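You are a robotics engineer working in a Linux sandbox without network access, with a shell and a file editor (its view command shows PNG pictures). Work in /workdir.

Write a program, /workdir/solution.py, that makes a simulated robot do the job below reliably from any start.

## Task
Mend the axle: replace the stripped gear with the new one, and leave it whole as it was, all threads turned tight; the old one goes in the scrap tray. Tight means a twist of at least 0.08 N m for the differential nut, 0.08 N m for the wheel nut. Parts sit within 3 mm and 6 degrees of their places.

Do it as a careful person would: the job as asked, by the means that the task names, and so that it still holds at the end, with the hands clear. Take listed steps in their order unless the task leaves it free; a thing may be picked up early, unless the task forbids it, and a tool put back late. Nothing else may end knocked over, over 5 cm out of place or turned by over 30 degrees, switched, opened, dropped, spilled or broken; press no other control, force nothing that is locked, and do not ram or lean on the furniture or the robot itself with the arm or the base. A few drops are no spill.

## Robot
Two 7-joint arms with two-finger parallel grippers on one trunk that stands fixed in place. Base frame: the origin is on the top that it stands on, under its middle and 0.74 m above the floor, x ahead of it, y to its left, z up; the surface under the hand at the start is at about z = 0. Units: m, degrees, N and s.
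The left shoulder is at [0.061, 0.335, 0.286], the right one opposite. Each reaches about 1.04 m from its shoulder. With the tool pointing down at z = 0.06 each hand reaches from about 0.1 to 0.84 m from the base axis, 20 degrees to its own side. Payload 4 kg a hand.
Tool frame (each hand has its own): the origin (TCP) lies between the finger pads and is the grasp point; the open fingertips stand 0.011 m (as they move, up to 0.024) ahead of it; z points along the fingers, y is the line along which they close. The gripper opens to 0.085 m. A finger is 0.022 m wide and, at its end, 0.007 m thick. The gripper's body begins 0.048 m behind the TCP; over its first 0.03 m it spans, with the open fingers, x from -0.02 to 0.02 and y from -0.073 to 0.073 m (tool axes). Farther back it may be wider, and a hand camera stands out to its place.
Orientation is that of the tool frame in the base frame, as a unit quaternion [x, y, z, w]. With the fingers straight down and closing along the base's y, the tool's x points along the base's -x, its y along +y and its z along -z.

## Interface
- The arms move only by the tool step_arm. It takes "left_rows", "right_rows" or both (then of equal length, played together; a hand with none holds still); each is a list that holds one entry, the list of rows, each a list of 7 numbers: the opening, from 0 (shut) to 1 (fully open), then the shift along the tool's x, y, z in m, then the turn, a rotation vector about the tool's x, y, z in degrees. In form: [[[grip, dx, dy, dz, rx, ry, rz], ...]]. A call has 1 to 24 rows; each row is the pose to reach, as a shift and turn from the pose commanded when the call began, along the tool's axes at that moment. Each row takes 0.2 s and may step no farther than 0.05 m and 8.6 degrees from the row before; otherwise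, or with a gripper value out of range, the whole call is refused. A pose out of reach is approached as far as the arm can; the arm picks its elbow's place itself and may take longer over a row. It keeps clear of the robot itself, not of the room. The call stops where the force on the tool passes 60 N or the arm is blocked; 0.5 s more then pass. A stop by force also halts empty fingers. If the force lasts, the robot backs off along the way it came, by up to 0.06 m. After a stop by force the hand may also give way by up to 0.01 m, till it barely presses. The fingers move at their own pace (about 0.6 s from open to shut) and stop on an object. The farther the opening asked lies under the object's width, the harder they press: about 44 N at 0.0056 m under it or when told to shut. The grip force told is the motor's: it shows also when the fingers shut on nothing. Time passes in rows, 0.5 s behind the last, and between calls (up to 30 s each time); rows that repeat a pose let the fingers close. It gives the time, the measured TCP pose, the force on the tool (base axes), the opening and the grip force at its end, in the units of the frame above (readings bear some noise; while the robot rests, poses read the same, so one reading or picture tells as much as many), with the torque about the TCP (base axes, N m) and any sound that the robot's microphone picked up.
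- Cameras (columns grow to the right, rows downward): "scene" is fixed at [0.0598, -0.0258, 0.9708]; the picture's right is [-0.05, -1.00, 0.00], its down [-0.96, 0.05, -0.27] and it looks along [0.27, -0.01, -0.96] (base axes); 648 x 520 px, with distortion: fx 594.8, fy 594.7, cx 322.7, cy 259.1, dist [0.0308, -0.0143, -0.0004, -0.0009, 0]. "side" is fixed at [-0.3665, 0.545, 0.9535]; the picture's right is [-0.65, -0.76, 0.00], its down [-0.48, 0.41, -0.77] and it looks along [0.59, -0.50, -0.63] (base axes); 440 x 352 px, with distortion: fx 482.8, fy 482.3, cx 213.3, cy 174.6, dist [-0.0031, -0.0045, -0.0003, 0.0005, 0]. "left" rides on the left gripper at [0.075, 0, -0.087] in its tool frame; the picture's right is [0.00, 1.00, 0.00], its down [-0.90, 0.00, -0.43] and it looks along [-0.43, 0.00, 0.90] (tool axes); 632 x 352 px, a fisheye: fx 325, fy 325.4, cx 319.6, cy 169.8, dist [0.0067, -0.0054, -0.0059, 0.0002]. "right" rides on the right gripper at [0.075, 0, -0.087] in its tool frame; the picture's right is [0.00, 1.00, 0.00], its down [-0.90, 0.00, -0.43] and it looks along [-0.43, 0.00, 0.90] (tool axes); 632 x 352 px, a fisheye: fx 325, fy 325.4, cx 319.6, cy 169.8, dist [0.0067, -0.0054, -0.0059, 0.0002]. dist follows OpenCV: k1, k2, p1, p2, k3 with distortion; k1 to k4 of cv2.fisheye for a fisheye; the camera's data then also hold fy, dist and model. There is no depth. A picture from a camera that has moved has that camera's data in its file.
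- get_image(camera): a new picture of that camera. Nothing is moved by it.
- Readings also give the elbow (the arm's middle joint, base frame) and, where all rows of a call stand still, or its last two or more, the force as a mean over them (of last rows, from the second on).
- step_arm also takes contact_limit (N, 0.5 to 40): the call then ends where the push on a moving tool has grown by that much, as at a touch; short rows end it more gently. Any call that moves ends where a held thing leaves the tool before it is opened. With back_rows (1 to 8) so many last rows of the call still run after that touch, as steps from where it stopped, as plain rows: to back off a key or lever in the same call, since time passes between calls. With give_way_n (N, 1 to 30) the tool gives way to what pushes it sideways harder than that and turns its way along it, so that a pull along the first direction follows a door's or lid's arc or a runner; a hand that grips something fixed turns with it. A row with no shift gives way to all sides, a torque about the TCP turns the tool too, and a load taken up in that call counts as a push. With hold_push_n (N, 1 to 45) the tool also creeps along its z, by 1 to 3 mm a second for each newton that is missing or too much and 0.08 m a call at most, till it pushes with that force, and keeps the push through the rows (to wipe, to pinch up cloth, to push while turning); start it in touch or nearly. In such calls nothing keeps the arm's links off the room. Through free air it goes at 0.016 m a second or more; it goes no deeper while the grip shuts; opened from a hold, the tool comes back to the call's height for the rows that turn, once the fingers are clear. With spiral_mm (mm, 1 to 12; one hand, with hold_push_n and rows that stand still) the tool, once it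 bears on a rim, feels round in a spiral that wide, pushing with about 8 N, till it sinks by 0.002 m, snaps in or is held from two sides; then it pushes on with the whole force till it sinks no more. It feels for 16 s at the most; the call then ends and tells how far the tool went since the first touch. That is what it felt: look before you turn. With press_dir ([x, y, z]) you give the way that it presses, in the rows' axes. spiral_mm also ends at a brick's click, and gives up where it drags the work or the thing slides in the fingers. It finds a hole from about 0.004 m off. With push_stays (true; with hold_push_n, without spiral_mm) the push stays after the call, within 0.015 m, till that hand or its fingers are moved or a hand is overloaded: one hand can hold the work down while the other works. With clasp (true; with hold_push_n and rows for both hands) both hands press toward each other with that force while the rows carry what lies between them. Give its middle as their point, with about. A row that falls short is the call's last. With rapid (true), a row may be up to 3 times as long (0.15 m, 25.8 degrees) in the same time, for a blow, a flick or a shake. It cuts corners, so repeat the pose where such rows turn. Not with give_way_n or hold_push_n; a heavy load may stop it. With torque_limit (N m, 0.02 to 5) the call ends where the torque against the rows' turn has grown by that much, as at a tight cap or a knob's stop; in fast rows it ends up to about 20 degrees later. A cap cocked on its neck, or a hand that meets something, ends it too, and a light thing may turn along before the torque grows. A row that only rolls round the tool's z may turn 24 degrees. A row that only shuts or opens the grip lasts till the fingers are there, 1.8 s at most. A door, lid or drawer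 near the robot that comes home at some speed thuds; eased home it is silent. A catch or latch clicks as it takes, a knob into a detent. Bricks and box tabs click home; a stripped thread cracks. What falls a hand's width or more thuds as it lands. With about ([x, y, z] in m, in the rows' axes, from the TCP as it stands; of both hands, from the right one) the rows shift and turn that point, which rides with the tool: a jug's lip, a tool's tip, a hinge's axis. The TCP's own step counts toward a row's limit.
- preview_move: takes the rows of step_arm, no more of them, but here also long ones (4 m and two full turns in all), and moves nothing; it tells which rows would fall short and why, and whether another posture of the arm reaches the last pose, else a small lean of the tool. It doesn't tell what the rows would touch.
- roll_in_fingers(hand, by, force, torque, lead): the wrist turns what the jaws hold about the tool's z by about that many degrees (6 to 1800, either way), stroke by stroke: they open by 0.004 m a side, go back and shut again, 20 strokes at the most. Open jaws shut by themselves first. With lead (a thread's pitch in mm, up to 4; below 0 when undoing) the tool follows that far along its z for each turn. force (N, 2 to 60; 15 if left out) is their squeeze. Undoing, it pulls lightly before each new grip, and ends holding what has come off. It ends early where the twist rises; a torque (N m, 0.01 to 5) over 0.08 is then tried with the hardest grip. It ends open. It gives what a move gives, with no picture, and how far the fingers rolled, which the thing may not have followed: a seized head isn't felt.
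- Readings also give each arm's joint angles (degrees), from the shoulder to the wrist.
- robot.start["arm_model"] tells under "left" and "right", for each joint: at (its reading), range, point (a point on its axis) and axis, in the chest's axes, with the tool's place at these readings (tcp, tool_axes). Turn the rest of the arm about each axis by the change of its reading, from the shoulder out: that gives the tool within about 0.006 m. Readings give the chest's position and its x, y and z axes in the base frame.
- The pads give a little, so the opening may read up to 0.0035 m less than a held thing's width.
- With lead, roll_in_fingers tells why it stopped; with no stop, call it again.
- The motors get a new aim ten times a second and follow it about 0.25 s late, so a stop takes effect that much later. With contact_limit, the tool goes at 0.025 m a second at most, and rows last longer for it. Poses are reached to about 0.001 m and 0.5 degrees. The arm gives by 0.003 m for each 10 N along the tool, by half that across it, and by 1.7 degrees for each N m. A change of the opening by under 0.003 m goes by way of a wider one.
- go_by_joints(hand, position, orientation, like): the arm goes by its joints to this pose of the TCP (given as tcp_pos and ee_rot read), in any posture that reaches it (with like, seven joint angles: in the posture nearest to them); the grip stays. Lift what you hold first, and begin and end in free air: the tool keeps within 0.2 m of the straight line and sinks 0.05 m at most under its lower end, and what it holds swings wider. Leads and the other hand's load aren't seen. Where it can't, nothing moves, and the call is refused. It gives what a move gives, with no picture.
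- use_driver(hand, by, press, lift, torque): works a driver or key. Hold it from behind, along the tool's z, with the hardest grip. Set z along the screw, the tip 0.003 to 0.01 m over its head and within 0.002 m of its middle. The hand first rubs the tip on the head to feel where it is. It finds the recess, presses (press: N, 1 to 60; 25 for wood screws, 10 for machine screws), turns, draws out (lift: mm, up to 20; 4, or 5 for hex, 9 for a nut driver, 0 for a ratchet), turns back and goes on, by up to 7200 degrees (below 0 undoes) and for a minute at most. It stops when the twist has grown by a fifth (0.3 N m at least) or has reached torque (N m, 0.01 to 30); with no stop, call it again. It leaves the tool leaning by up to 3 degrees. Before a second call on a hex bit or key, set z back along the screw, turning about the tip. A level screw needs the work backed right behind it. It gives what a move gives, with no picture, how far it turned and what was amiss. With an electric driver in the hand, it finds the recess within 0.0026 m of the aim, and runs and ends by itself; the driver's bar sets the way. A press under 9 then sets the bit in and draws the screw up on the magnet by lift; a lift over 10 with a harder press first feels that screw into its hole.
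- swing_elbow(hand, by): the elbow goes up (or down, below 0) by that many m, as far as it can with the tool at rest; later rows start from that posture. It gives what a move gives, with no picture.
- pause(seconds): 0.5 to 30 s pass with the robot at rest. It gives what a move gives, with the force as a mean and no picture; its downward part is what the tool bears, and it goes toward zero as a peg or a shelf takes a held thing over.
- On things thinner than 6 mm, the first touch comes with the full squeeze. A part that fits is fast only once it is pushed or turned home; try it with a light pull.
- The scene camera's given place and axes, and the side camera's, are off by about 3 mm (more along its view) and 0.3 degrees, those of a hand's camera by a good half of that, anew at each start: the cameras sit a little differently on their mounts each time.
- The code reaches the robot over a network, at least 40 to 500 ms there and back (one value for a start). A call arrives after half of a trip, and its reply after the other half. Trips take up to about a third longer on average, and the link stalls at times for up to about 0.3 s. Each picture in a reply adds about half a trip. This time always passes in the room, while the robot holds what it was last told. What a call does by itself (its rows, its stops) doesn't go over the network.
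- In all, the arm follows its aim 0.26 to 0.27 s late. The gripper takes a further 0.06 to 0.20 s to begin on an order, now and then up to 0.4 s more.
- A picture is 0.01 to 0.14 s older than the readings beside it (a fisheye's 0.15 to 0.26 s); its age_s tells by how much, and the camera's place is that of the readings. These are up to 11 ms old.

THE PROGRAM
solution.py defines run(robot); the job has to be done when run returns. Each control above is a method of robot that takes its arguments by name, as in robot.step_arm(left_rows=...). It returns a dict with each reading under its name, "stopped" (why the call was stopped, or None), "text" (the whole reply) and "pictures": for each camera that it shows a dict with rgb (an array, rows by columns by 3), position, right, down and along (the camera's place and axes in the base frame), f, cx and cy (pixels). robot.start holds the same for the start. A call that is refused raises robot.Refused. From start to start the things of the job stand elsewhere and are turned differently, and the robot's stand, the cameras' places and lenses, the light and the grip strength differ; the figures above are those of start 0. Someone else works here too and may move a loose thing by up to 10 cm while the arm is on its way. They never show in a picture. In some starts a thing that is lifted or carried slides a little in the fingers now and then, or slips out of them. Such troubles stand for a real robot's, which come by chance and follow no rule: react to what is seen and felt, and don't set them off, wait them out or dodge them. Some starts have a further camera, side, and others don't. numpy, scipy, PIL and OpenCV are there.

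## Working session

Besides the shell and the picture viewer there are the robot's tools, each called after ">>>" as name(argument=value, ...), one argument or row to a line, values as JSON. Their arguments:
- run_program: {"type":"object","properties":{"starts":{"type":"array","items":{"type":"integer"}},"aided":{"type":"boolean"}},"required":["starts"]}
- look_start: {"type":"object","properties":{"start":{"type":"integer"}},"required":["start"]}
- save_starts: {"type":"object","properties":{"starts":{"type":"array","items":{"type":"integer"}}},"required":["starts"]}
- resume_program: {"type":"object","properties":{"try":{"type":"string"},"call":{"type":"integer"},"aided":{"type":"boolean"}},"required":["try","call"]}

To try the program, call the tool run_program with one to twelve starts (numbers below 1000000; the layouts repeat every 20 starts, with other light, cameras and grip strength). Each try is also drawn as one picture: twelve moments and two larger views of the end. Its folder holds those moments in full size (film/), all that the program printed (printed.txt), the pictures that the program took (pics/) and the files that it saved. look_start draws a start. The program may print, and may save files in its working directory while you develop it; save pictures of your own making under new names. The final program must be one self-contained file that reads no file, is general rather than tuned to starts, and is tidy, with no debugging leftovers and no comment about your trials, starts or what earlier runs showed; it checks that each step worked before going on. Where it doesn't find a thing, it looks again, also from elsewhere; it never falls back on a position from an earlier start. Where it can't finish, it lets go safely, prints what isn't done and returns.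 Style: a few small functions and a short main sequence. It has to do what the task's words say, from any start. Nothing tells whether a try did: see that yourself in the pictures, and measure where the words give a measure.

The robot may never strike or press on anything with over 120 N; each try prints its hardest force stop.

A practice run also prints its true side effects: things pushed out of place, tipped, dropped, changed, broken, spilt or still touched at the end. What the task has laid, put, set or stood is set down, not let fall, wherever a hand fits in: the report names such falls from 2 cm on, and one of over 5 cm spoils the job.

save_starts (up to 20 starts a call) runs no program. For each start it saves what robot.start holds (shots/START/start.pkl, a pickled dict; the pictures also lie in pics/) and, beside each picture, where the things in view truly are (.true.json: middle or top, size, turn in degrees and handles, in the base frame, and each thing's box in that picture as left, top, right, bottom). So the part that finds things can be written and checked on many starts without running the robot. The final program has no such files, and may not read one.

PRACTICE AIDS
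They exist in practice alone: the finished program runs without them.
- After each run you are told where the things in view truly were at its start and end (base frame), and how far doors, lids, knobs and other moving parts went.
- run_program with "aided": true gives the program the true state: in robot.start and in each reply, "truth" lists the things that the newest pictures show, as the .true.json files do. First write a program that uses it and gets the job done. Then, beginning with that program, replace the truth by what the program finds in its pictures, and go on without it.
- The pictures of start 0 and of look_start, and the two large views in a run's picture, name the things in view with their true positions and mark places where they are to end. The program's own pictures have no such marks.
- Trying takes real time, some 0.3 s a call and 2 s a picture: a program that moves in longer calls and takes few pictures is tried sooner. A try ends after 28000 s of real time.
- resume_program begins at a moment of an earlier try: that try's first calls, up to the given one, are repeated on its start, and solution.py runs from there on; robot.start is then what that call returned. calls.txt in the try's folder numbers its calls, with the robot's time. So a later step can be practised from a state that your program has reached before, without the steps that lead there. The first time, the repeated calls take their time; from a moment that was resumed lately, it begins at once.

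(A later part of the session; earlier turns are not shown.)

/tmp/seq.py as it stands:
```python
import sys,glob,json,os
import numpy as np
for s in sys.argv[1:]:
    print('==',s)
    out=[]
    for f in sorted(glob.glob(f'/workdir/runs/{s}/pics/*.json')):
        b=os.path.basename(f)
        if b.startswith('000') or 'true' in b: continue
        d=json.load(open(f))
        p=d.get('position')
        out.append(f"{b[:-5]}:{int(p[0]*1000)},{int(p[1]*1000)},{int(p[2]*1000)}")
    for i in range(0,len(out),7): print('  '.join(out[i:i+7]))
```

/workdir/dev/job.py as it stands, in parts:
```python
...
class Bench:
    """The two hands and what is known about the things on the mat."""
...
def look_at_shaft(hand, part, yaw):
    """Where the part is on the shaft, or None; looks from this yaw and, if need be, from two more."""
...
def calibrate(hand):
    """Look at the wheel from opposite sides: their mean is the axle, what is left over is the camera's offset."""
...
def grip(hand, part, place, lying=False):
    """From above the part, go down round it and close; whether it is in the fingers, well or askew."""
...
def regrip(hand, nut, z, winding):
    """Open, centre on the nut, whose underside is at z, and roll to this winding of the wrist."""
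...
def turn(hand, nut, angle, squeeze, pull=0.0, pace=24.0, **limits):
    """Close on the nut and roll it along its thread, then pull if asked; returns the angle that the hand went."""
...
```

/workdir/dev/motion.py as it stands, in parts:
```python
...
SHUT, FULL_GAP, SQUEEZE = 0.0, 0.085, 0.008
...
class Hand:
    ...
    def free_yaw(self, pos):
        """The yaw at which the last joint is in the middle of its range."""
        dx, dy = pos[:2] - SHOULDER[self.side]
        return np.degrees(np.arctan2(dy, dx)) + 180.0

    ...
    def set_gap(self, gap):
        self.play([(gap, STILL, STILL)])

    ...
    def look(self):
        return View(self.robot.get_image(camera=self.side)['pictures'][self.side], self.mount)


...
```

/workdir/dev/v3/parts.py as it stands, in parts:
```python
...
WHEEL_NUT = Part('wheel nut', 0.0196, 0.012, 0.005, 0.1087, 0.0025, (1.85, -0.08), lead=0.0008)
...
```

View /tmp/extra037.png

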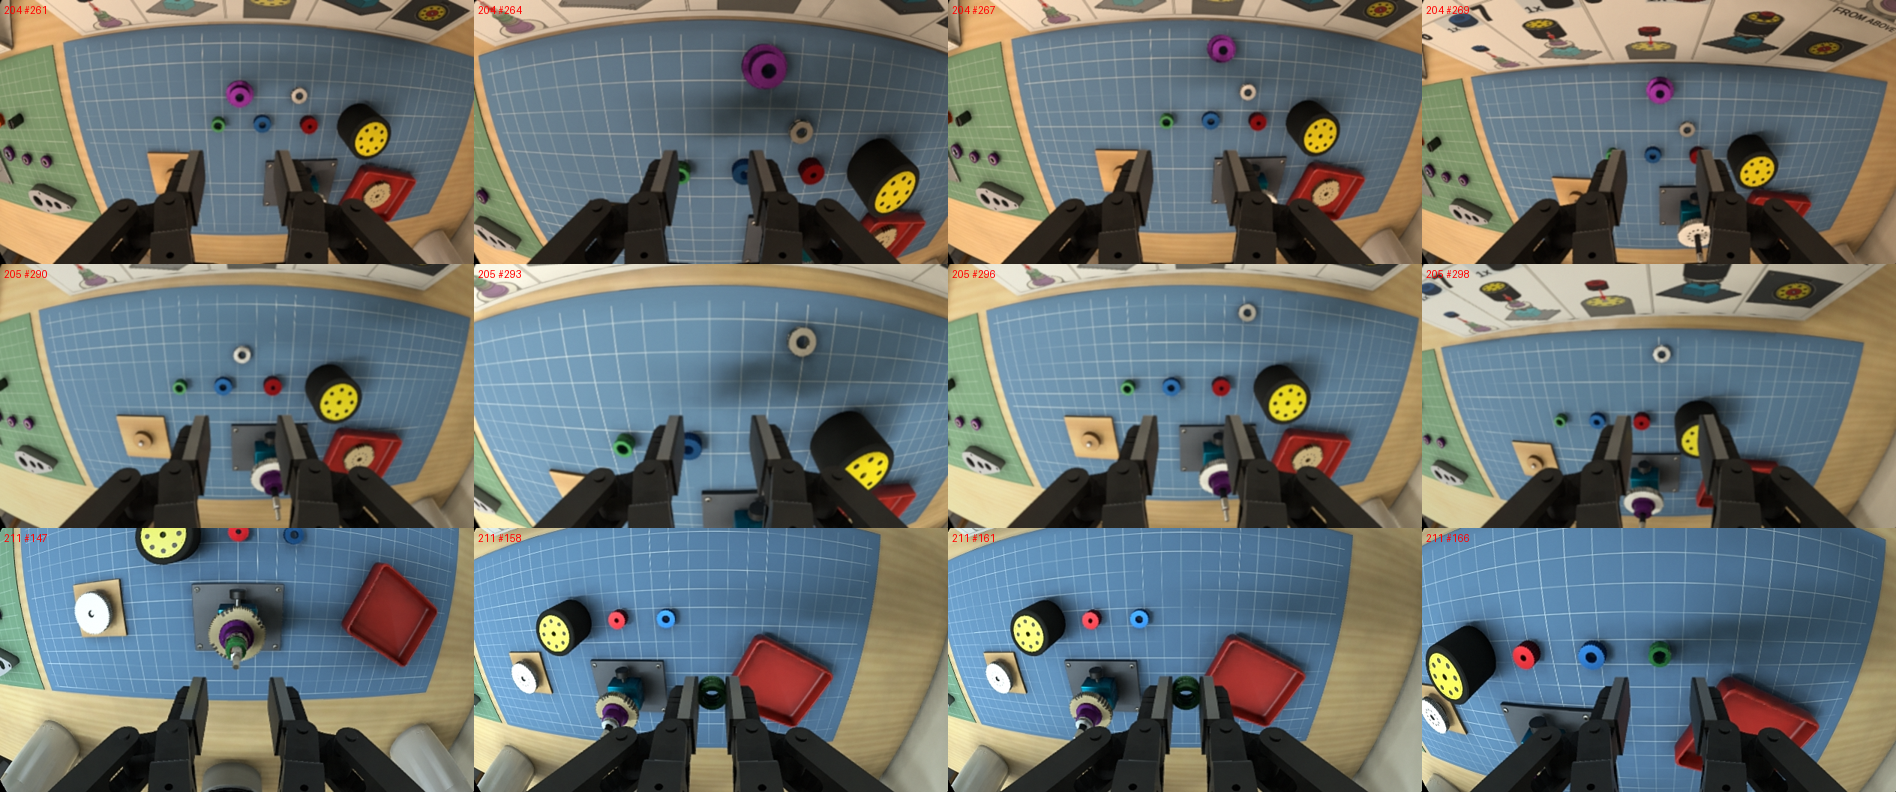

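>>> run_program(
  starts=[212,213,214,215,216,217,218,219,220,221,222,223],
)

```text
start 212: the program ran to its end; ended at 903 s after 429 calls; force stops 0; side effects: none; picture: runs/038_start212/film.png
truly, at the start (base frame, m): new gear middle [0.248, 0.205, 0.019], turned -90.0 degrees; foam wheel middle [0.233, 0.04, 0.086], turned -90.0 degrees; wheel nut middle [0.233, 0.04, 0.115], turned -90.0 degrees; stripped gear middle [0.233, 0.04, 0.056], turned -90.0 degrees; scrap tray top [0.289, -0.168, 0.006], turned 55.0 degrees; leaflet middle [0.537, 0.038, 0.133], turned -91.0 degrees; drive cup middle [0.333, 0.47, 0.015], turned -90.0 degrees; scrap tray middle [0.289, -0.168, 0.013], turned -125.0 degrees; small bearing carrier middle [0.26, 0.43, 0.008], turned -90.0 degrees; belt pulley middle [0.333, 0.535, 0.009], turned -90.0 degrees; small bearing carrier middle [0.26, 0.485, 0.008], turned -90.0 degrees; large bearing carrier middle [0.268, 0.54, 0.008], turned -90.0 degrees; upper gear case middle [0.178, 0.459, 0.013], turned -90.0 degrees; leaflet middle [0.539, 0.66, 0.133], turned -90.0 degrees
truly, at the end (base frame, m): new gear middle [0.233, 0.04, 0.056], turned -90.0 degrees; foam wheel middle [0.233, 0.04, 0.086], turned -90.0 degrees; wheel nut middle [0.233, 0.04, 0.115], turned -79.0 degrees; stripped gear middle [0.289, -0.169, 0.01], turned -125.0 degrees; scrap tray top [0.289, -0.168, 0.006], turned 55.0 degrees; scrap tray middle [0.289, -0.168, 0.013], turned -125.0 degrees; leaflet middle [0.537, 0.038, 0.133], turned -91.0 degrees
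The axle is mended.

start 213: the program ran to its end; ended at 915 s after 424 calls; force stops 0; side effects: none; picture: runs/038_start213/film.png
truly, at the start (base frame, m): new gear middle [0.297, 0.155, 0.019], turned -86.0 degrees; foam wheel middle [0.283, -0.01, 0.086], turned -90.0 degrees; wheel nut middle [0.283, -0.01, 0.115], turned -90.0 degrees; stripped gear middle [0.283, -0.01, 0.056], turned -90.0 degrees; scrap tray top [0.289, -0.14, 0.006], turned 97.0 degrees; leaflet middle [0.594, -0.034, 0.133], turned -91.0 degrees; scrap tray middle [0.289, -0.14, 0.013], turned -83.0 degrees; small bearing carrier middle [0.31, 0.38, 0.008], turned -90.0 degrees; drive cup middle [0.383, 0.42, 0.015], turned -90.0 degrees; small bearing carrier middle [0.31, 0.435, 0.008], turned -90.0 degrees
truly, at the end (base frame, m): new gear middle [0.283, -0.01, 0.056], turned -86.0 degrees; foam wheel middle [0.283, -0.01, 0.086], turned -89.0 degrees; wheel nut middle [0.283, -0.01, 0.115], turned -67.0 degrees; stripped gear middle [0.288, -0.14, 0.01], turned -82.0 degrees; scrap tray top [0.289, -0.14, 0.006], turned 97.0 degrees; scrap tray middle [0.289, -0.14, 0.013], turned -83.0 degrees; leaflet middle [0.594, -0.034, 0.133], turned -91.0 degrees
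The axle is mended.

start 214: the program ran to its end; ended at 942 s after 449 calls; force stops 0; side effects: none; picture: runs/038_start214/film.png
truly, at the start (base frame, m): new gear middle [0.248, 0.155, 0.019], turned -90.0 degrees; foam wheel middle [0.233, -0.01, 0.086], turned -90.0 degrees; wheel nut middle [0.233, -0.01, 0.115], turned -90.0 degrees; stripped gear middle [0.233, -0.01, 0.056], turned -90.0 degrees; scrap tray top [0.264, -0.157, 0.006], turned 52.0 degrees; leaflet middle [0.54, -0.047, 0.133], turned -93.0 degrees; scrap tray middle [0.264, -0.157, 0.013], turned -128.0 degrees; drive cup middle [0.333, 0.42, 0.015], turned -90.0 degrees; small bearing carrier middle [0.26, 0.38, 0.008], turned -90.0 degrees
truly, at the end (base frame, m): new gear middle [0.233, -0.01, 0.056], turned -90.0 degrees; foam wheel middle [0.233, -0.01, 0.086], turned -90.0 degrees; wheel nut middle [0.233, -0.01, 0.115], turned -78.0 degrees; stripped gear middle [0.265, -0.157, 0.01], turned -127.0 degrees; scrap tray top [0.264, -0.157, 0.006], turned 52.0 degrees; scrap tray middle [0.264, -0.157, 0.013], turned -128.0 degrees; leaflet middle [0.54, -0.047, 0.133], turned -93.0 degrees
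The axle is mended.

start 215: the program ran to its end; ended at 837 s after 425 calls; force stops 0; side effects: none; picture: runs/038_start215/film.png
truly, at the start (base frame, m): new gear middle [0.198, 0.205, 0.019], turned -90.0 degrees; foam wheel middle [0.183, 0.04, 0.086], turned -90.0 degrees; wheel nut middle [0.183, 0.04, 0.115], turned -90.0 degrees; stripped gear middle [0.183, 0.04, 0.056], turned -90.0 degrees; scrap tray top [0.194, -0.109, 0.006], turned 106.0 degrees; leaflet middle [0.491, 0.003, 0.133], turned -88.0 degrees; drive cup middle [0.283, 0.47, 0.015], turned -90.0 degrees; scrap tray middle [0.194, -0.109, 0.013], turned -74.0 degrees; small bearing carrier middle [0.21, 0.43, 0.008], turned -90.0 degrees; belt pulley middle [0.283, 0.535, 0.009], turned -90.0 degrees; leaflet middle [0.489, 0.66, 0.133], turned -90.0 degrees
truly, at the end (base frame, m): new gear middle [0.183, 0.04, 0.056], turned -90.0 degrees; foam wheel middle [0.183, 0.04, 0.086], turned -90.0 degrees; wheel nut middle [0.183, 0.04, 0.115], turned -81.0 degrees; stripped gear middle [0.193, -0.11, 0.01], turned -74.0 degrees; scrap tray top [0.194, -0.109, 0.006], turned 106.0 degrees; scrap tray middle [0.194, -0.109, 0.013], turned -74.0 degrees; leaflet middle [0.491, 0.003, 0.133], turned -88.0 degrees
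The axle is mended.

start 216: the program ran to its end; ended at 869 s after 449 calls; force stops 0; side effects: none; picture: runs/038_start216/film.png
truly, at the start (base frame, m): new gear middle [0.248, 0.205, 0.019], turned -90.0 degrees; foam wheel middle [0.233, 0.04, 0.086], turned -90.0 degrees; wheel nut middle [0.233, 0.04, 0.115], turned -90.0 degrees; stripped gear middle [0.233, 0.04, 0.056], turned -90.0 degrees; scrap tray top [0.273, -0.1, 0.006], turned 56.0 degrees; leaflet middle [0.541, 0.062, 0.133], turned -88.0 degrees; scrap tray middle [0.273, -0.1, 0.013], turned -124.0 degrees
truly, at the end (base frame, m): new gear middle [0.233, 0.04, 0.056], turned -90.0 degrees; foam wheel middle [0.233, 0.04, 0.086], turned -91.0 degrees; wheel nut middle [0.233, 0.04, 0.115], turned -72.0 degrees; stripped gear middle [0.273, -0.099, 0.01], turned -124.0 degrees; scrap tray top [0.273, -0.1, 0.006], turned 56.0 degrees; scrap tray middle [0.273, -0.1, 0.013], turned -124.0 degrees; leaflet middle [0.541, 0.062, 0.133], turned -88.0 degrees
The axle is mended.

start 217: the program ran to its end; ended at 854 s after 419 calls; force stops 0; side effects: none; picture: runs/038_start217/film.png
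truly, at the start (base frame, m): new gear middle [0.298, 0.155, 0.019], turned -90.0 degrees; foam wheel middle [0.283, -0.01, 0.086], turned -90.0 degrees; wheel nut middle [0.283, -0.01, 0.115], turned -90.0 degrees; stripped gear middle [0.283, -0.01, 0.056], turned -90.0 degrees; scrap tray top [0.412, -0.153, 0.006], turned 89.0 degrees; leaflet middle [0.597, 0.061, 0.133], turned -92.0 degrees; scrap tray middle [0.412, -0.153, 0.013], turned -91.0 degrees; small bearing carrier middle [0.31, 0.38, 0.008], turned -90.0 degrees; drive cup middle [0.383, 0.42, 0.015], turned -90.0 degrees; small bearing carrier middle [0.31, 0.435, 0.008], turned -90.0 degrees; upper gear case middle [0.228, 0.409, 0.013], turned -90.0 degrees
truly, at the end (base frame, m): new gear middle [0.283, -0.01, 0.056], turned -90.0 degrees; foam wheel middle [0.283, -0.01, 0.086], turned -89.0 degrees; wheel nut middle [0.283, -0.01, 0.115], turned -68.0 degrees; stripped gear middle [0.412, -0.154, 0.01], turned -92.0 degrees; scrap tray top [0.412, -0.153, 0.006], turned 89.0 degrees; scrap tray middle [0.412, -0.153, 0.013], turned -91.0 degrees; leaflet middle [0.597, 0.061, 0.133], turned -92.0 degrees
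The axle is mended.

start 218: the program ran to its end; ended at 816 s after 416 calls; force stops 0; side effects: none; picture: runs/038_start218/film.png
truly, at the start (base frame, m): new gear middle [0.298, 0.155, 0.019], turned -90.0 degrees; foam wheel middle [0.283, -0.01, 0.086], turned -90.0 degrees; wheel nut middle [0.283, -0.01, 0.115], turned -90.0 degrees; stripped gear middle [0.283, -0.01, 0.056], turned -90.0 degrees; scrap tray top [0.391, -0.111, 0.006], turned 72.0 degrees; scrap tray middle [0.391, -0.111, 0.013], turned -108.0 degrees; leaflet middle [0.592, 0.002, 0.133], turned -89.0 degrees; small bearing carrier middle [0.31, 0.38, 0.008], turned -90.0 degrees; drive cup middle [0.383, 0.42, 0.015], turned -90.0 degrees; upper gear case middle [0.228, 0.409, 0.013], turned -90.0 degrees
truly, at the end (base frame, m): new gear middle [0.283, -0.01, 0.056], turned -90.0 degrees; foam wheel middle [0.283, -0.01, 0.086], turned -91.0 degrees; wheel nut middle [0.283, -0.01, 0.115], turned -82.0 degrees; stripped gear middle [0.388, -0.11, 0.01], turned -107.0 degrees; scrap tray top [0.391, -0.111, 0.006], turned 72.0 degrees; scrap tray middle [0.391, -0.111, 0.013], turned -108.0 degrees; leaflet middle [0.592, 0.002, 0.133], turned -89.0 degrees
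The axle is mended.

start 219: the program ran to its end; ended at 891 s after 442 calls; force stops 0; side effects: none; picture: runs/038_start219/film.png
truly, at the start (base frame, m): new gear middle [0.148, 0.205, 0.019], turned -90.0 degrees; foam wheel middle [0.133, 0.04, 0.086], turned -90.0 degrees; wheel nut middle [0.133, 0.04, 0.115], turned -90.0 degrees; stripped gear middle [0.133, 0.04, 0.056], turned -90.0 degrees; scrap tray top [0.206, -0.125, 0.006], turned 54.0 degrees; leaflet middle [0.442, 0.018, 0.133], turned -90.0 degrees; leaflet middle [0.439, 0.66, 0.133], turned -90.0 degrees; drive cup middle [0.233, 0.47, 0.015], turned -90.0 degrees; scrap tray middle [0.206, -0.125, 0.013], turned -126.0 degrees; belt pulley middle [0.233, 0.535, 0.009], turned -90.0 degrees; small bearing carrier middle [0.16, 0.43, 0.008], turned -90.0 degrees; small bearing carrier middle [0.16, 0.485, 0.008], turned -90.0 degrees; large bearing carrier middle [0.168, 0.54, 0.008], turned -90.0 degrees
truly, at the end (base frame, m): new gear middle [0.133, 0.04, 0.056], turned -89.0 degrees; foam wheel middle [0.133, 0.04, 0.086], turned -90.0 degrees; wheel nut middle [0.133, 0.04, 0.115], turned -46.0 degrees; stripped gear middle [0.206, -0.125, 0.01], turned -126.0 degrees; scrap tray top [0.206, -0.125, 0.006], turned 54.0 degrees; scrap tray middle [0.206, -0.125, 0.013], turned -126.0 degrees; leaflet middle [0.442, 0.018, 0.133], turned -90.0 degrees
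The axle is mended.

start 220: the program ran to its end; ended at 913 s after 403 calls; force stops 0; side effects: none; picture: runs/038_start220/film.png
truly, at the start (base frame, m): new gear middle [0.298, 0.155, 0.019], turned -90.0 degrees; foam wheel middle [0.283, -0.01, 0.086], turned -90.0 degrees; wheel nut middle [0.283, -0.01, 0.115], turned -90.0 degrees; stripped gear middle [0.283, -0.01, 0.056], turned -90.0 degrees; scrap tray top [0.268, -0.174, 0.006], turned 103.0 degrees; leaflet middle [0.588, -0.041, 0.133], turned -89.0 degrees; scrap tray middle [0.268, -0.174, 0.013], turned -77.0 degrees; small bearing carrier middle [0.31, 0.38, 0.008], turned -90.0 degrees; drive cup middle [0.383, 0.42, 0.015], turned -90.0 degrees; small bearing carrier middle [0.31, 0.435, 0.008], turned -90.0 degrees; upper gear case middle [0.228, 0.409, 0.013], turned -90.0 degrees
truly, at the end (base frame, m): new gear middle [0.283, -0.01, 0.056], turned -91.0 degrees; foam wheel middle [0.283, -0.01, 0.086], turned -90.0 degrees; wheel nut middle [0.283, -0.01, 0.115], turned -72.0 degrees; stripped gear middle [0.268, -0.174, 0.01], turned -77.0 degrees; scrap tray top [0.268, -0.174, 0.006], turned 103.0 degrees; scrap tray middle [0.268, -0.174, 0.013], turned -77.0 degrees; leaflet middle [0.588, -0.041, 0.133], turned -89.0 degrees
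The axle is mended.

start 221: the program ran to its end; ended at 898 s after 445 calls; force stops 0; side effects: none; picture: runs/038_start221/film.png
truly, at the start (base frame, m): new gear middle [0.248, 0.155, 0.019], turned -90.0 degrees; foam wheel middle [0.233, -0.01, 0.086], turned -90.0 degrees; wheel nut middle [0.233, -0.01, 0.115], turned -90.0 degrees; stripped gear middle [0.233, -0.01, 0.056], turned -90.0 degrees; scrap tray top [0.339, -0.116, 0.006], turned 128.0 degrees; leaflet middle [0.539, 0.02, 0.133], turned -92.0 degrees; scrap tray middle [0.339, -0.116, 0.013], turned -52.0 degrees; drive cup middle [0.333, 0.42, 0.015], turned -90.0 degrees; small bearing carrier middle [0.26, 0.38, 0.008], turned -90.0 degrees
truly, at the end (base frame, m): new gear middle [0.233, -0.01, 0.056], turned -91.0 degrees; foam wheel middle [0.233, -0.01, 0.086], turned -83.0 degrees; wheel nut middle [0.233, -0.01, 0.115], turned -165.0 degrees; stripped gear middle [0.34, -0.116, 0.01], turned -44.0 degrees; scrap tray top [0.339, -0.116, 0.006], turned 128.0 degrees; scrap tray middle [0.339, -0.116, 0.013], turned -52.0 degrees; leaflet middle [0.539, 0.02, 0.133], turned -92.0 degrees
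The axle is mended.

start 222: the program ran to its end; ended at 936 s after 424 calls; force stops 0; side effects: none; picture: runs/038_start222/film.png
truly, at the start (base frame, m): new gear middle [0.298, 0.155, 0.019], turned -90.0 degrees; foam wheel middle [0.283, -0.01, 0.086], turned -90.0 degrees; wheel nut middle [0.283, -0.01, 0.115], turned -90.0 degrees; stripped gear middle [0.283, -0.01, 0.056], turned -90.0 degrees; scrap tray top [0.321, -0.194, 0.006], turned 61.0 degrees; leaflet middle [0.596, -0.005, 0.133], turned -89.0 degrees; scrap tray middle [0.321, -0.194, 0.013], turned -119.0 degrees; small bearing carrier middle [0.31, 0.38, 0.008], turned -90.0 degrees
truly, at the end (base frame, m): new gear middle [0.283, -0.01, 0.056], turned -91.0 degrees; foam wheel middle [0.283, -0.01, 0.086], turned -91.0 degrees; wheel nut middle [0.283, -0.01, 0.115], turned -74.0 degrees; stripped gear middle [0.322, -0.193, 0.01], turned -119.0 degrees; scrap tray top [0.321, -0.194, 0.006], turned 61.0 degrees; scrap tray middle [0.321, -0.194, 0.013], turned -119.0 degrees; leaflet middle [0.596, -0.005, 0.133], turned -89.0 degrees
The axle is mended.

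start 223: the program ran to its end; ended at 1023 s after 436 calls; force stops 0; side effects: none; picture: runs/038_start223/film.png
truly, at the start (base frame, m): new gear middle [0.148, 0.205, 0.019], turned -90.0 degrees; foam wheel middle [0.133, 0.04, 0.086], turned -90.0 degrees; wheel nut middle [0.133, 0.04, 0.115], turned -90.0 degrees; stripped gear middle [0.133, 0.04, 0.056], turned -90.0 degrees; scrap tray top [0.167, -0.138, 0.006], turned 59.0 degrees; leaflet middle [0.433, 0.013, 0.133], turned -91.0 degrees; leaflet middle [0.439, 0.66, 0.133], turned -90.0 degrees; drive cup middle [0.233, 0.47, 0.015], turned -90.0 degrees; scrap tray middle [0.167, -0.138, 0.013], turned -121.0 degrees; belt pulley middle [0.233, 0.535, 0.009], turned -90.0 degrees; small bearing carrier middle [0.16, 0.43, 0.008], turned -90.0 degrees; small bearing carrier middle [0.16, 0.485, 0.008], turned -90.0 degrees
truly, at the end (base frame, m): new gear middle [0.133, 0.04, 0.056], turned -90.0 degrees; foam wheel middle [0.133, 0.04, 0.086], turned -90.0 degrees; wheel nut middle [0.133, 0.04, 0.115], turned -138.0 degrees; stripped gear middle [0.165, -0.138, 0.01], turned -121.0 degrees; scrap tray top [0.167, -0.138, 0.006], turned 59.0 degrees; scrap tray middle [0.167, -0.138, 0.013], turned -121.0 degrees; leaflet middle [0.433, 0.013, 0.133], turned -91.0 degrees
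The axle is mended.
```

```bash
cd /workdir; for d in runs/038*; do echo "$d images=$(grep -c get_image $d/calls.txt) joints=$(grep -c go_by_joints $d/calls.txt) end=$(tail -1 $d/calls.txt)"; done; python3 /tmp/seq.py 038_start221 038_start223; tail -45 runs/038_start221/calls.txt | tr '\n' ';'; echo; tail -45 runs/038_start223/calls.txt | tr '\n' ';'; echo; cat dev/x_twist.py; cat dev/build.sh
```

```text
runs/038_start212 images=57 joints=15 end=429 903.2 s step_arm
runs/038_start213 images=57 joints=7 end=424 914.8 s step_arm
runs/038_start214 images=57 joints=15 end=449 942.2 s step_arm
runs/038_start215 images=57 joints=15 end=425 837.4 s step_arm
runs/038_start216 images=57 joints=15 end=449 868.5 s step_arm
runs/038_start217 images=65 joints=7 end=419 853.8 s step_arm
runs/038_start218 images=57 joints=7 end=416 816.1 s step_arm
runs/038_start219 images=58 joints=15 end=442 891.3 s step_arm
runs/038_start220 images=57 joints=7 end=403 912.5 s step_arm
runs/038_start221 images=60 joints=15 end=445 898.2 s step_arm
runs/038_start222 images=57 joints=7 end=424 935.8 s step_arm
runs/038_start223 images=59 joints=15 end=436 1023.0 s step_arm
== 038_start221
009_right:365,0,417  013_right:166,24,250  016_right:300,-45,251  026_left:299,24,250  030_left:165,-43,252  034_left:407,-9,357  036_left:407,-9,357
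040_left:174,35,254  077_left:397,3,255  083_left:397,4,160  086_left:306,-10,254  100_left:396,70,254  105_left:398,71,194  110_left:173,35,255
142_left:441,0,255  147_left:443,0,159  151_left:306,-10,253  162_left:398,159,255  168_left:397,159,160  171_left:309,-11,255  184_left:431,153,255
189_left:433,154,255  192_left:427,165,146  202_left:433,153,255  207_left:433,154,155  210_left:306,-10,256  221_left:397,209,255  226_left:398,209,165
230_left:307,-10,256  244_left:399,-67,255  250_left:398,-68,163  253_left:398,-69,255  260_right:322,154,255  264_right:323,155,160  273_right:308,-12,255
281_right:306,-10,255  289_left:395,210,256  292_left:397,211,154  301_left:305,-10,256  313_left:307,-10,255  315_left:433,154,255  318_left:431,155,147
327_left:307,-10,255  335_left:308,-10,255  337_left:398,159,255  340_left:396,159,151  351_left:307,-10,254  359_left:307,-10,255  361_left:444,0,256
364_left:439,0,149  375_left:230,65,257  415_left:271,-75,255  418_left:397,70,256  421_left:395,71,183  431_left:307,-9,256  439_left:308,-9,255
441_left:396,4,256  444_left:396,3,150  453_left:230,65,255  491_left:274,-73,255
== 038_start223
009_right:364,0,417  011_right:275,0,417  015_right:60,55,251  019_right:206,26,250  029_left:205,59,252  033_left:59,22,251  037_left:307,40,358
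039_left:307,40,358  043_left:85,99,256  078_left:297,42,255  084_left:298,40,161  088_left:206,40,256  100_left:297,-24,256  106_left:297,-23,194
110_left:87,100,255  131_left:85,100,254  156_left:296,90,255  161_left:297,89,158  165_left:206,41,255  175_left:333,55,255  181_left:332,54,161
184_left:208,40,255  197_left:316,140,256  202_left:317,140,156  205_left:207,39,256  216_left:342,-94,255  222_left:343,-95,166  225_left:207,40,255
235_left:231,-176,255  241_left:231,-176,160  244_left:230,-175,255  252_right:222,205,256  255_right:223,204,161  265_right:207,39,255  273_right:207,40,255
280_left:343,-93,254  283_left:342,-94,156  293_left:208,40,255  302_left:207,40,256  305_left:318,138,256  308_left:318,140,146  316_left:208,41,255
328_left:206,40,256  330_left:331,55,255  333_left:330,54,150  341_left:207,40,256  348_left:207,40,256  350_left:298,90,256  353_left:297,90,148
365_left:146,114,255  404_left:156,-29,256  407_left:298,-23,255  410_left:297,-24,183  419_left:207,40,256  426_left:207,40,255  428_left:298,40,256
431_left:298,40,151  444_left:146,114,255  483_left:151,-31,255
401 776.0 s step_arm;402 777.2 s step_arm;403 778.3 s step_arm;404 779.8 s step_arm;405 781.9 s step_arm;406 784.5 s step_arm;407 784.7 s get_image;408 785.7 s step_arm;409 787.5 s step_arm;410 796.4 s step_arm;411 797.6 s step_arm;412 803.9 s step_arm;413 809.0 s step_arm;414 814.9 s step_arm;415 820.2 s step_arm;416 826.2 s step_arm;417 831.1 s step_arm;418 836.8 s step_arm;419 841.9 s step_arm;420 848.1 s step_arm;421 853.4 s step_arm;422 859.3 s step_arm;423 863.3 s step_arm;424 867.5 s step_arm;425 871.7 s step_arm;426 873.8 s step_arm;427 877.2 s step_arm;428 878.5 s step_arm;429 879.8 s step_arm;430 881.0 s step_arm;431 882.2 s step_arm;432 883.5 s step_arm;433 884.8 s step_arm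;434 886.0 s step_arm;435 887.2 s step_arm;436 888.5 s step_arm;437 889.8 s step_arm;438 891.0 s step_arm;439 892.2 s step_arm;440 893.5 s step_arm;441 894.5 s step_arm;442 895.4 s step_arm;443 895.5 s get_image;444 896.7 s step_arm;445 898.2 s step_arm;
392 887.7 s step_arm;393 889.2 s step_arm;394 890.9 s step_arm;395 892.7 s step_arm;396 894.9 s step_arm;397 897.1 s step_arm;398 897.5 s get_image;399 898.9 s step_arm;400 901.0 s step_arm;401 910.2 s step_arm;402 911.7 s step_arm;403 918.2 s step_arm;404 923.5 s step_arm;405 929.5 s step_arm;406 934.9 s step_arm;407 940.8 s step_arm;408 946.4 s step_arm;409 952.5 s step_arm;410 957.7 s step_arm;411 963.8 s step_arm;412 969.3 s step_arm;413 975.2 s step_arm;414 979.3 s step_arm;415 984.1 s step_arm;416 987.9 s step_arm;417 990.3 s step_arm;418 995.0 s step_arm;419 996.6 s step_arm;420 998.1 s step_arm;421 999.7 s step_arm;422 1001.3 s step_arm;423 1002.8 s step_arm;424 1005.1 s step_arm;425 1006.6 s step_arm;426 1008.2 s step_arm;427 1009.7 s step_arm;428 1011.2 s step_arm;429 1012.8 s step_arm;430 1015.0 s step_arm;431 1016.6 s step_arm;432 1017.9 s step_arm;433 1019.0 s step_arm;434 1019.5 s get_image;435 1021.2 s step_arm;436 1023.0 s step_arm;

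def _back(h, nut, limits):
    for limit in limits:
        log('==== back', limit)
        regrip(h, nut, nut.seat, 0)
        h.set_gap(SHUT)
        a = turn(h, nut, -15, SHUT, pace=1.0, torque_limit=limit)
        log('   went', a)
        h.set_gap(nut.open)
        h.look()

def _run(robot):
    bench = Bench(robot)
    survey(bench)
    nut = WHEEL_NUT
    h = bench.hand_for(bench.axle)
    place = look_at_shaft(h, nut, h.free_yaw(bench.axle))
    grip(h, nut, place)
    _back(h, nut, (0.05, 0.08, 0.11, 0.14))
    bring(bench, nut, park)
    bring(bench, nut, put_on)
    h = bench.hand
    grip(h, nut, place)
    _back(h, nut, (0.05, 0.08, 0.11, 0.14))
    for limit in (0.10, 0.13, 0.16, 0.2, 0.25):
        log('==== on', limit)
        regrip(h, nut, nut.seat, 70)
        h.set_gap(SHUT)
        a = turn(h, nut, 60, SHUT, pace=3, torque_limit=limit)
        log('   went', a)
        h.set_gap(nut.open)
        h.look()
#!/bin/bash
# build.sh [final]
cd /workdir/dev
if [ "$1" = final ]; then cat motion.py parts.py vision.py job.py > ../solution.py; else cat motion.py parts.py vision.py job.py wrap.py $1 > ../solution.py; fi
python -m pyflakes ../solution.py 2>/dev/null; python -m py_compile ../solution.py && wc -l ../solution.py
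```

```bash
cd /workdir; python3 /tmp/seq.py 038_start217 038_start219; cat > /tmp/sheet.py <<'E'
import sys,glob
from PIL import Image, ImageDraw
rows=[a.split(':') for a in sys.argv[2:]]
W,H=474,264
im=Image.new('RGB',(W*4,H*len(rows)))
for r,(d,ns) in enumerate(rows):
    for c,n in enumerate(ns.split(',')):
        f=glob.glob(f'/workdir/runs/{d}/pics/{n}_*.png')[0]
        t=Image.open(f).convert('RGB').resize((W,H))
        ImageDraw.Draw(t).text((4,4),f'{d[-3:]} #{n}',fill=(255,0,0))
        im.paste(t,(c*W,r*H))
im.save(sys.argv[1])
E
python3 /tmp/sheet.py /tmp/extra038a.png 038_start221:184,189,192,202 038_start223:110,131,156,161; sed -n 98,150p runs/038_start223/calls.txt | tr '\n' ';'
```

```text
== 038_start217
009_right:364,0,417  013_right:218,33,252  016_right:345,-50,250  026_left:346,32,252  030_left:220,-50,251  034_left:458,-9,357  036_left:458,-9,357
040_left:221,31,255  075_left:448,-8,254  081_left:448,-9,161  085_left:358,-9,254  097_left:448,56,254  103_left:448,56,194  107_left:219,31,254
137_left:483,-29,255  142_left:483,-29,159  145_left:358,-9,255  156_left:449,144,255  162_left:449,145,160  165_left:357,-8,255  176_left:483,140,255
181_left:483,140,156  184_left:358,-8,255  195_left:447,196,256  200_left:449,196,164  204_left:358,-9,255  214_left:488,-156,255  220_left:488,-155,162
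223_left:487,-155,255  225_left:367,160,256  228_left:373,155,159  239_left:359,-9,255  247_left:359,-9,255  249_left:448,197,255  252_left:449,197,156
261_left:359,-9,255  268_left:359,-8,256  270_left:483,142,257  274_left:483,140,146  284_left:359,-10,256  292_left:358,-9,255  294_left:448,146,255
298_left:449,144,150  306_left:358,-8,254  313_left:358,-9,255  315_left:484,-28,256  319_left:485,-29,149  322_left:484,-29,255  324_left:418,-52,254
327_left:397,-105,148  336_left:271,65,255  339_left:446,-94,254  345_left:446,-94,158  349_left:484,-28,256  353_left:446,-93,148  364_left:273,65,256
397_left:357,-20,255  399_left:448,56,255  402_left:449,55,183  411_left:358,-10,256  419_left:358,-8,256  421_left:449,-9,255  424_left:449,-10,152
434_left:272,64,255  465_left:356,-26,256
== 038_start219
009_right:364,0,417  011_right:275,0,416  015_right:56,53,250  019_right:205,26,251  029_left:205,58,252  033_left:58,22,251  037_left:307,38,357
039_left:307,40,357  043_left:87,102,257  077_left:297,39,255  083_left:296,38,163  086_left:205,40,253  102_left:298,107,254  107_left:297,111,193
112_left:84,100,255  142_left:302,-9,255  148_left:303,-9,160  151_left:208,40,255  162_left:330,29,256  167_left:331,29,160  170_left:206,43,255
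187_left:336,-19,256  193_left:336,-20,157  196_left:206,40,254  207_left:337,-200,256  212_left:336,-199,166  215_left:207,39,255  227_left:268,-169,256
232_left:264,-168,161  235_left:264,-170,255  243_right:214,214,256  246_right:222,205,160  257_right:205,39,256  269_right:207,40,254  276_left:339,-199,255
279_left:338,-198,155  291_left:206,39,255  302_left:207,39,255  304_left:340,-20,256  307_left:340,-20,145  316_left:208,40,255  327_left:206,38,256
329_left:334,29,253  332_left:332,29,151  341_left:206,41,256  349_left:207,39,255  352_left:303,-9,255  355_left:301,-9,148  369_left:145,113,255
408_left:166,-27,255  411_left:296,111,256  414_left:297,108,183  423_left:207,40,257  433_left:206,40,256  435_left:295,43,254  438_left:295,40,151
447_left:145,114,255  489_left:165,-27,255
98 279.9 s step_arm;99 285.8 s step_arm;100 288.0 s step_arm;101 290.9 s step_arm;102 292.3 s step_arm;103 297.3 s step_arm;104 298.4 s step_arm;105 298.8 s get_image;106 300.2 s step_arm;107 301.5 s step_arm;108 302.6 s step_arm;109 303.9 s step_arm;110 305.1 s step_arm;111 307.1 s step_arm;112 312.6 s step_arm;113 318.6 s step_arm;114 324.9 s step_arm;115 330.8 s step_arm;116 336.8 s step_arm;117 342.7 s step_arm;118 348.7 s step_arm;119 354.6 s step_arm;120 360.6 s step_arm;121 362.2 s step_arm;122 364.1 s step_arm;123 365.3 s step_arm;124 367.2 s step_arm;125 369.5 s step_arm;126 370.0 s get_image;127 372.4 s step_arm;128 376.0 s step_arm;129 377.3 s step_arm;130 378.9 s step_arm;131 379.3 s get_image;132 381.6 s step_arm;133 383.3 s step_arm;134 383.7 s get_image;135 385.1 s step_arm;136 386.7 s step_arm;137 388.2 s step_arm;138 389.3 s step_arm;139 390.9 s step_arm;140 392.4 s step_arm;141 395.3 s step_arm;142 396.5 s step_arm;143 399.0 s step_arm;144 399.5 s get_image;145 402.0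 s step_arm;146 405.1 s step_arm;147 406.6 s step_arm;148 408.1 s step_arm;149 408.5 s get_image;150 410.9 s step_arm;
```

View /tmp/extra038a.png

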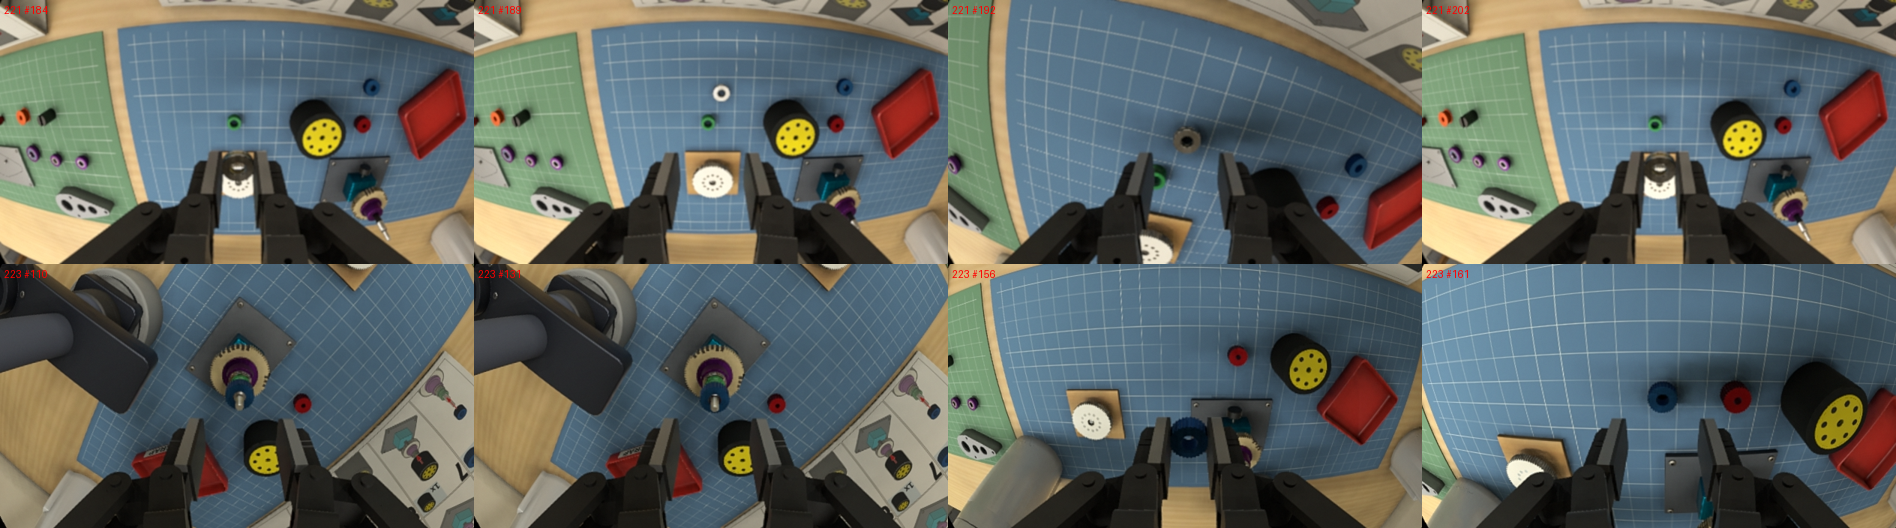

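```bash
cd /workdir; python3 /tmp/sheet.py /tmp/extra038b.png 038_start217:315,319,322,324 038_start217:327,336,339,345 038_start217:349,353,364,397; grep -n get_image runs/038_start217/calls.txt | sed -n 44,60p | tr '\n' ';'
```

```text
267:267 522.2 s get_image;274:274 531.9 s get_image;276:276 533.9 s get_image;279:279 537.0 s get_image;282:282 540.6 s get_image;284:284 542.5 s get_image;287:287 546.6 s get_image;296:296 559.9 s get_image;299:299 565.1 s get_image;304:304 573.2 s get_image;308:308 577.6 s get_image;312:312 582.2 s get_image;322:322 597.1 s get_image;353:353 700.3 s get_image;355:355 702.1 s get_image;358:358 705.0 s get_image;366:366 716.2 s get_image;
```

View /tmp/extra038b.png

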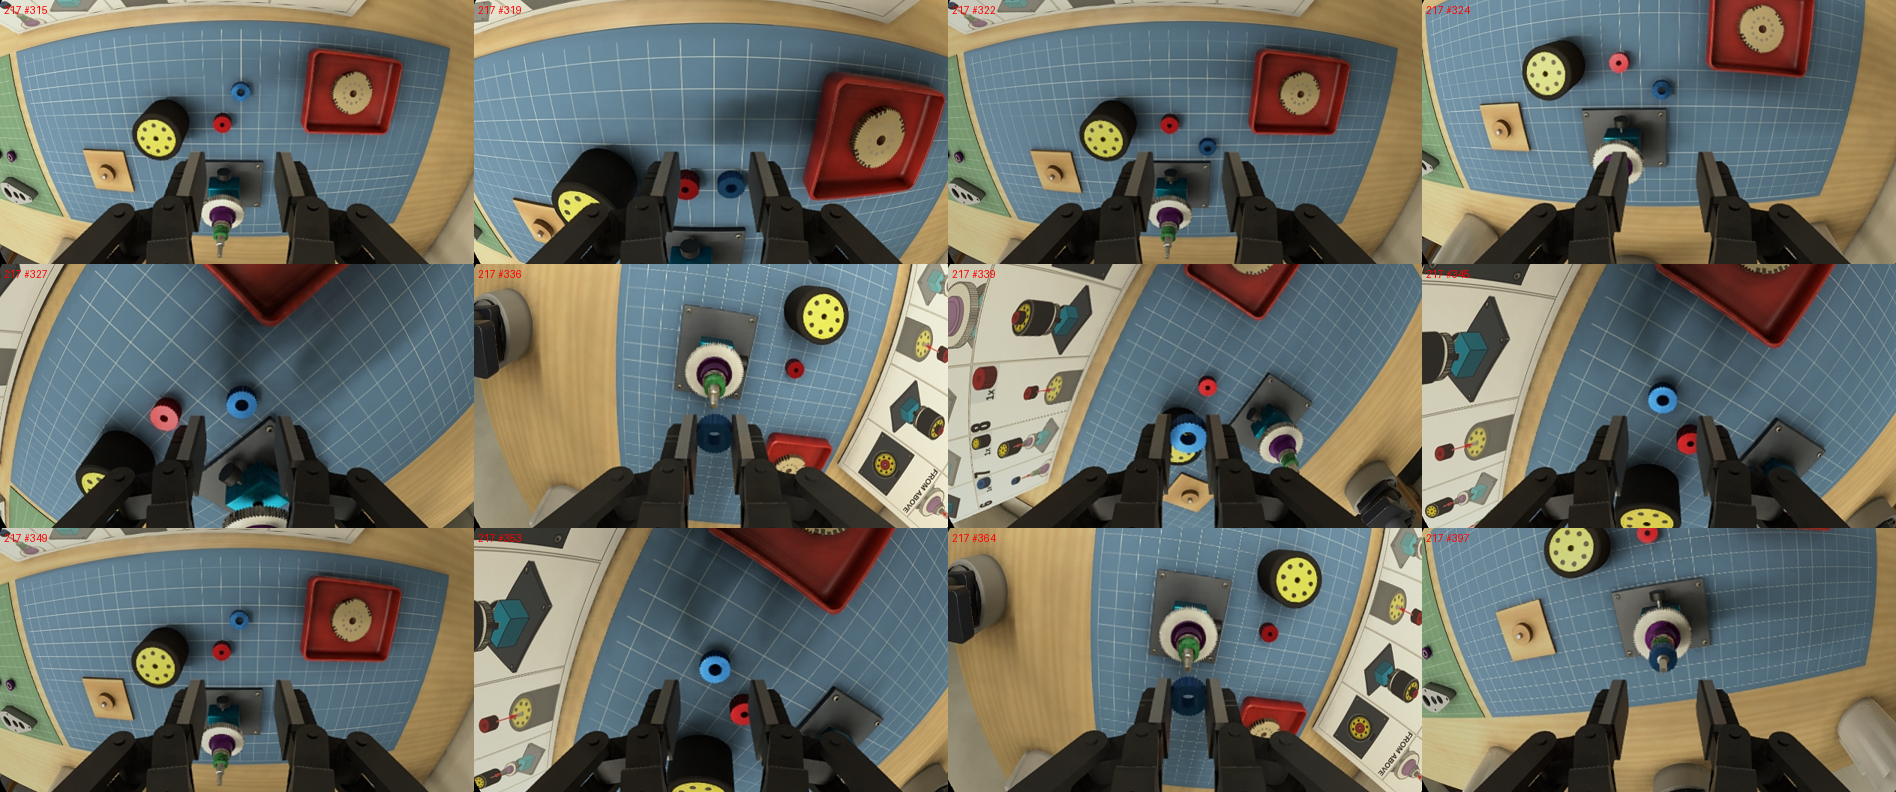

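```bash
cd /workdir; sed -n 80,126p runs/038_start223/calls.txt | tr '\n' ';'; echo; grep -n get_image runs/038_start223/calls.txt | sed -n 12,20p
cat > dev/x_end.py <<'E'

def _run(robot):
    bench = Bench(robot); _B[0] = bench
    h = bench.hand = bench.hands['left']
    h.axle = h.pos[:2].copy()
    calibrate(h)
    nut = WHEEL_NUT
    place = look_at_shaft(h, nut, h.free_yaw(h.axle))
    print('nut place', place)
    print('grip', grip(h, nut, place))
    for limit in (0.05, 0.085, 0.11):
        regrip(h, nut, nut.seat, 0)
        h.set_gap(SHUT)
        before = h.twist
        a = turn(h, nut, -15, SHUT, pace=1.0, torque_limit=limit)
        print('back', limit, 'hand went', round(a, 1), 'twist', before, h.twist, 'stopped', h.stopped)
        h.set_gap(nut.open)
        h.look()
        print([(t['name'], t['centre'], t['yaw']) for t in robot.truth or [] if t['name'] == 'wheel nut' and 'centre' in t])
E
dev/build.sh x_end.py
```

```text
80 236.3 s step_arm;81 237.6 s step_arm;82 239.3 s step_arm;83 239.8 s get_image;84 241.9 s step_arm;85 245.8 s step_arm;86 247.5 s step_arm;87 247.9 s get_image;88 249.4 s step_arm;89 250.7 s step_arm;90 251.8 s step_arm;91 253.0 s step_arm;92 254.3 s step_arm;93 255.4 s step_arm;94 256.9 s step_arm;95 262.4 s step_arm;96 268.4 s step_arm;97 274.2 s step_arm;98 279.9 s step_arm;99 285.8 s step_arm;100 288.0 s step_arm;101 290.9 s step_arm;102 292.3 s step_arm;103 297.3 s step_arm;104 298.4 s step_arm;105 298.8 s get_image;106 300.2 s step_arm;107 301.5 s step_arm;108 302.6 s step_arm;109 303.9 s step_arm;110 305.1 s step_arm;111 307.1 s step_arm;112 312.6 s step_arm;113 318.6 s step_arm;114 324.9 s step_arm;115 330.8 s step_arm;116 336.8 s step_arm;117 342.7 s step_arm;118 348.7 s step_arm;119 354.6 s step_arm;120 360.6 s step_arm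;121 362.2 s step_arm;122 364.1 s step_arm;123 365.3 s step_arm;124 367.2 s step_arm;125 369.5 s step_arm;126 370.0 s get_image;
67:67 211.8 s get_image
78:78 230.7 s get_image
83:83 239.8 s get_image
87:87 247.9 s get_image
105:105 298.8 s get_image
126:126 370.0 s get_image
131:131 379.3 s get_image
134:134 383.7 s get_image
144:144 399.5 s get_image
985 ../solution.py
```

>>> resume_program(
  try="038_start221",
  call=445,
  aided=true,
)

```text
start 221: the program crashed; ended at 955 s after 17 calls; force stops 1, the hardest at 79 N; side effects: none; picture: runs/039_start221/film.png
truly, at the start (base frame, m): new gear middle [0.248, 0.155, 0.019], turned -90.0 degrees; foam wheel middle [0.233, -0.01, 0.086], turned -90.0 degrees; wheel nut middle [0.233, -0.01, 0.115], turned -90.0 degrees; stripped gear middle [0.233, -0.01, 0.056], turned -90.0 degrees; scrap tray top [0.339, -0.116, 0.006], turned 128.0 degrees; leaflet middle [0.539, 0.02, 0.133], turned -92.0 degrees; scrap tray middle [0.339, -0.116, 0.013], turned -52.0 degrees; drive cup middle [0.333, 0.42, 0.015], turned -90.0 degrees; small bearing carrier middle [0.26, 0.38, 0.008], turned -90.0 degrees
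truly, at the end (base frame, m): new gear middle [0.242, 0.105, 0.009], turned 144.0 degrees; differential hub middle [0.233, -0.01, 0.068], turned -90.0 degrees; thrust bearing middle [0.233, -0.01, 0.079], turned -90.0 degrees; differential spring middle [0.233, -0.01, 0.088], turned -88.0 degrees; foam wheel middle [0.322, 0.07, 0.024], turned -90.0 degrees; differential nut middle [0.233, -0.01, 0.102], turned -126.0 degrees; wheel nut middle [0.321, 0.004, 0.008], turned 142.0 degrees; stripped gear middle [0.233, -0.01, 0.056], turned -90.0 degrees; scrap tray top [0.341, -0.117, 0.006], turned 128.0 degrees; scrap tray middle [0.341, -0.117, 0.013], turned -52.0 degrees; leaflet middle [0.539, 0.02, 0.133], turned -92.0 degrees; small bearing carrier middle [0.26, 0.38, 0.008], turned -90.0 degrees
Traceback (most recent call last):
  File "solution.py", line 965, in run
    _run(_Spy(robot))
    ~~~~^^^^^^^^^^^^^
  File "solution.py", line 972, in _run
    calibrate(h)
    ~~~~~~~~~^^^
  File "solution.py", line 941, in w
    r = f(*a, **k)
  File "solution.py", line 557, in calibrate
    raise Stuck('the wheel is not where it showed before')
<run_path>.Stuck: the wheel is not where it showed before
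```

>>> resume_program(
  try="038_start223",
  call=436,
  aided=true,
)

```text
start 223: the program crashed; ended at 1060 s after 17 calls; force stops 1, the hardest at 67 N; side effects: none; picture: runs/040_start223/film.png
truly, at the start (base frame, m): new gear middle [0.148, 0.205, 0.019], turned -90.0 degrees; foam wheel middle [0.133, 0.04, 0.086], turned -90.0 degrees; wheel nut middle [0.133, 0.04, 0.115], turned -90.0 degrees; stripped gear middle [0.133, 0.04, 0.056], turned -90.0 degrees; scrap tray top [0.167, -0.138, 0.006], turned 59.0 degrees; leaflet middle [0.433, 0.013, 0.133], turned -91.0 degrees; leaflet middle [0.439, 0.66, 0.133], turned -90.0 degrees; drive cup middle [0.233, 0.47, 0.015], turned -90.0 degrees; scrap tray middle [0.167, -0.138, 0.013], turned -121.0 degrees; belt pulley middle [0.233, 0.535, 0.009], turned -90.0 degrees; small bearing carrier middle [0.16, 0.43, 0.008], turned -90.0 degrees; small bearing carrier middle [0.16, 0.485, 0.008], turned -90.0 degrees
truly, at the end (base frame, m): new gear middle [0.133, 0.04, 0.056], turned -96.0 degrees; differential hub middle [0.133, 0.04, 0.068], turned -137.0 degrees; thrust bearing middle [0.133, 0.04, 0.079], turned -164.0 degrees; differential spring middle [0.133, 0.04, 0.088], turned 10.0 degrees; foam wheel middle [0.223, -0.025, 0.024], turned -90.0 degrees; differential nut middle [0.222, 0.09, 0.007], turned 99.0 degrees; wheel nut middle [0.223, 0.04, 0.008], turned 143.0 degrees; stripped gear middle [0.166, -0.138, 0.01], turned -121.0 degrees; scrap tray top [0.167, -0.138, 0.006], turned 59.0 degrees; leaflet middle [0.433, 0.013, 0.133], turned -91.0 degrees; scrap tray middle [0.167, -0.138, 0.013], turned -121.0 degrees; small bearing carrier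 middle [0.16, 0.43, 0.008], turned -90.0 degrees; drive cup middle [0.233, 0.47, 0.015], turned -90.0 degrees; upper gear case middle [0.078, 0.459, 0.013], turned -90.0 degrees; small bearing carrier middle [0.16, 0.485, 0.008], turned -90.0 degrees
Traceback (most recent call last):
  File "solution.py", line 965, in run
    _run(_Spy(robot))
    ~~~~^^^^^^^^^^^^^
  File "solution.py", line 972, in _run
    calibrate(h)
    ~~~~~~~~~^^^
  File "solution.py", line 941, in w
    r = f(*a, **k)
  File "solution.py", line 557, in calibrate
    raise Stuck('the wheel is not where it showed before')
<run_path>.Stuck: the wheel is not where it showed before
```

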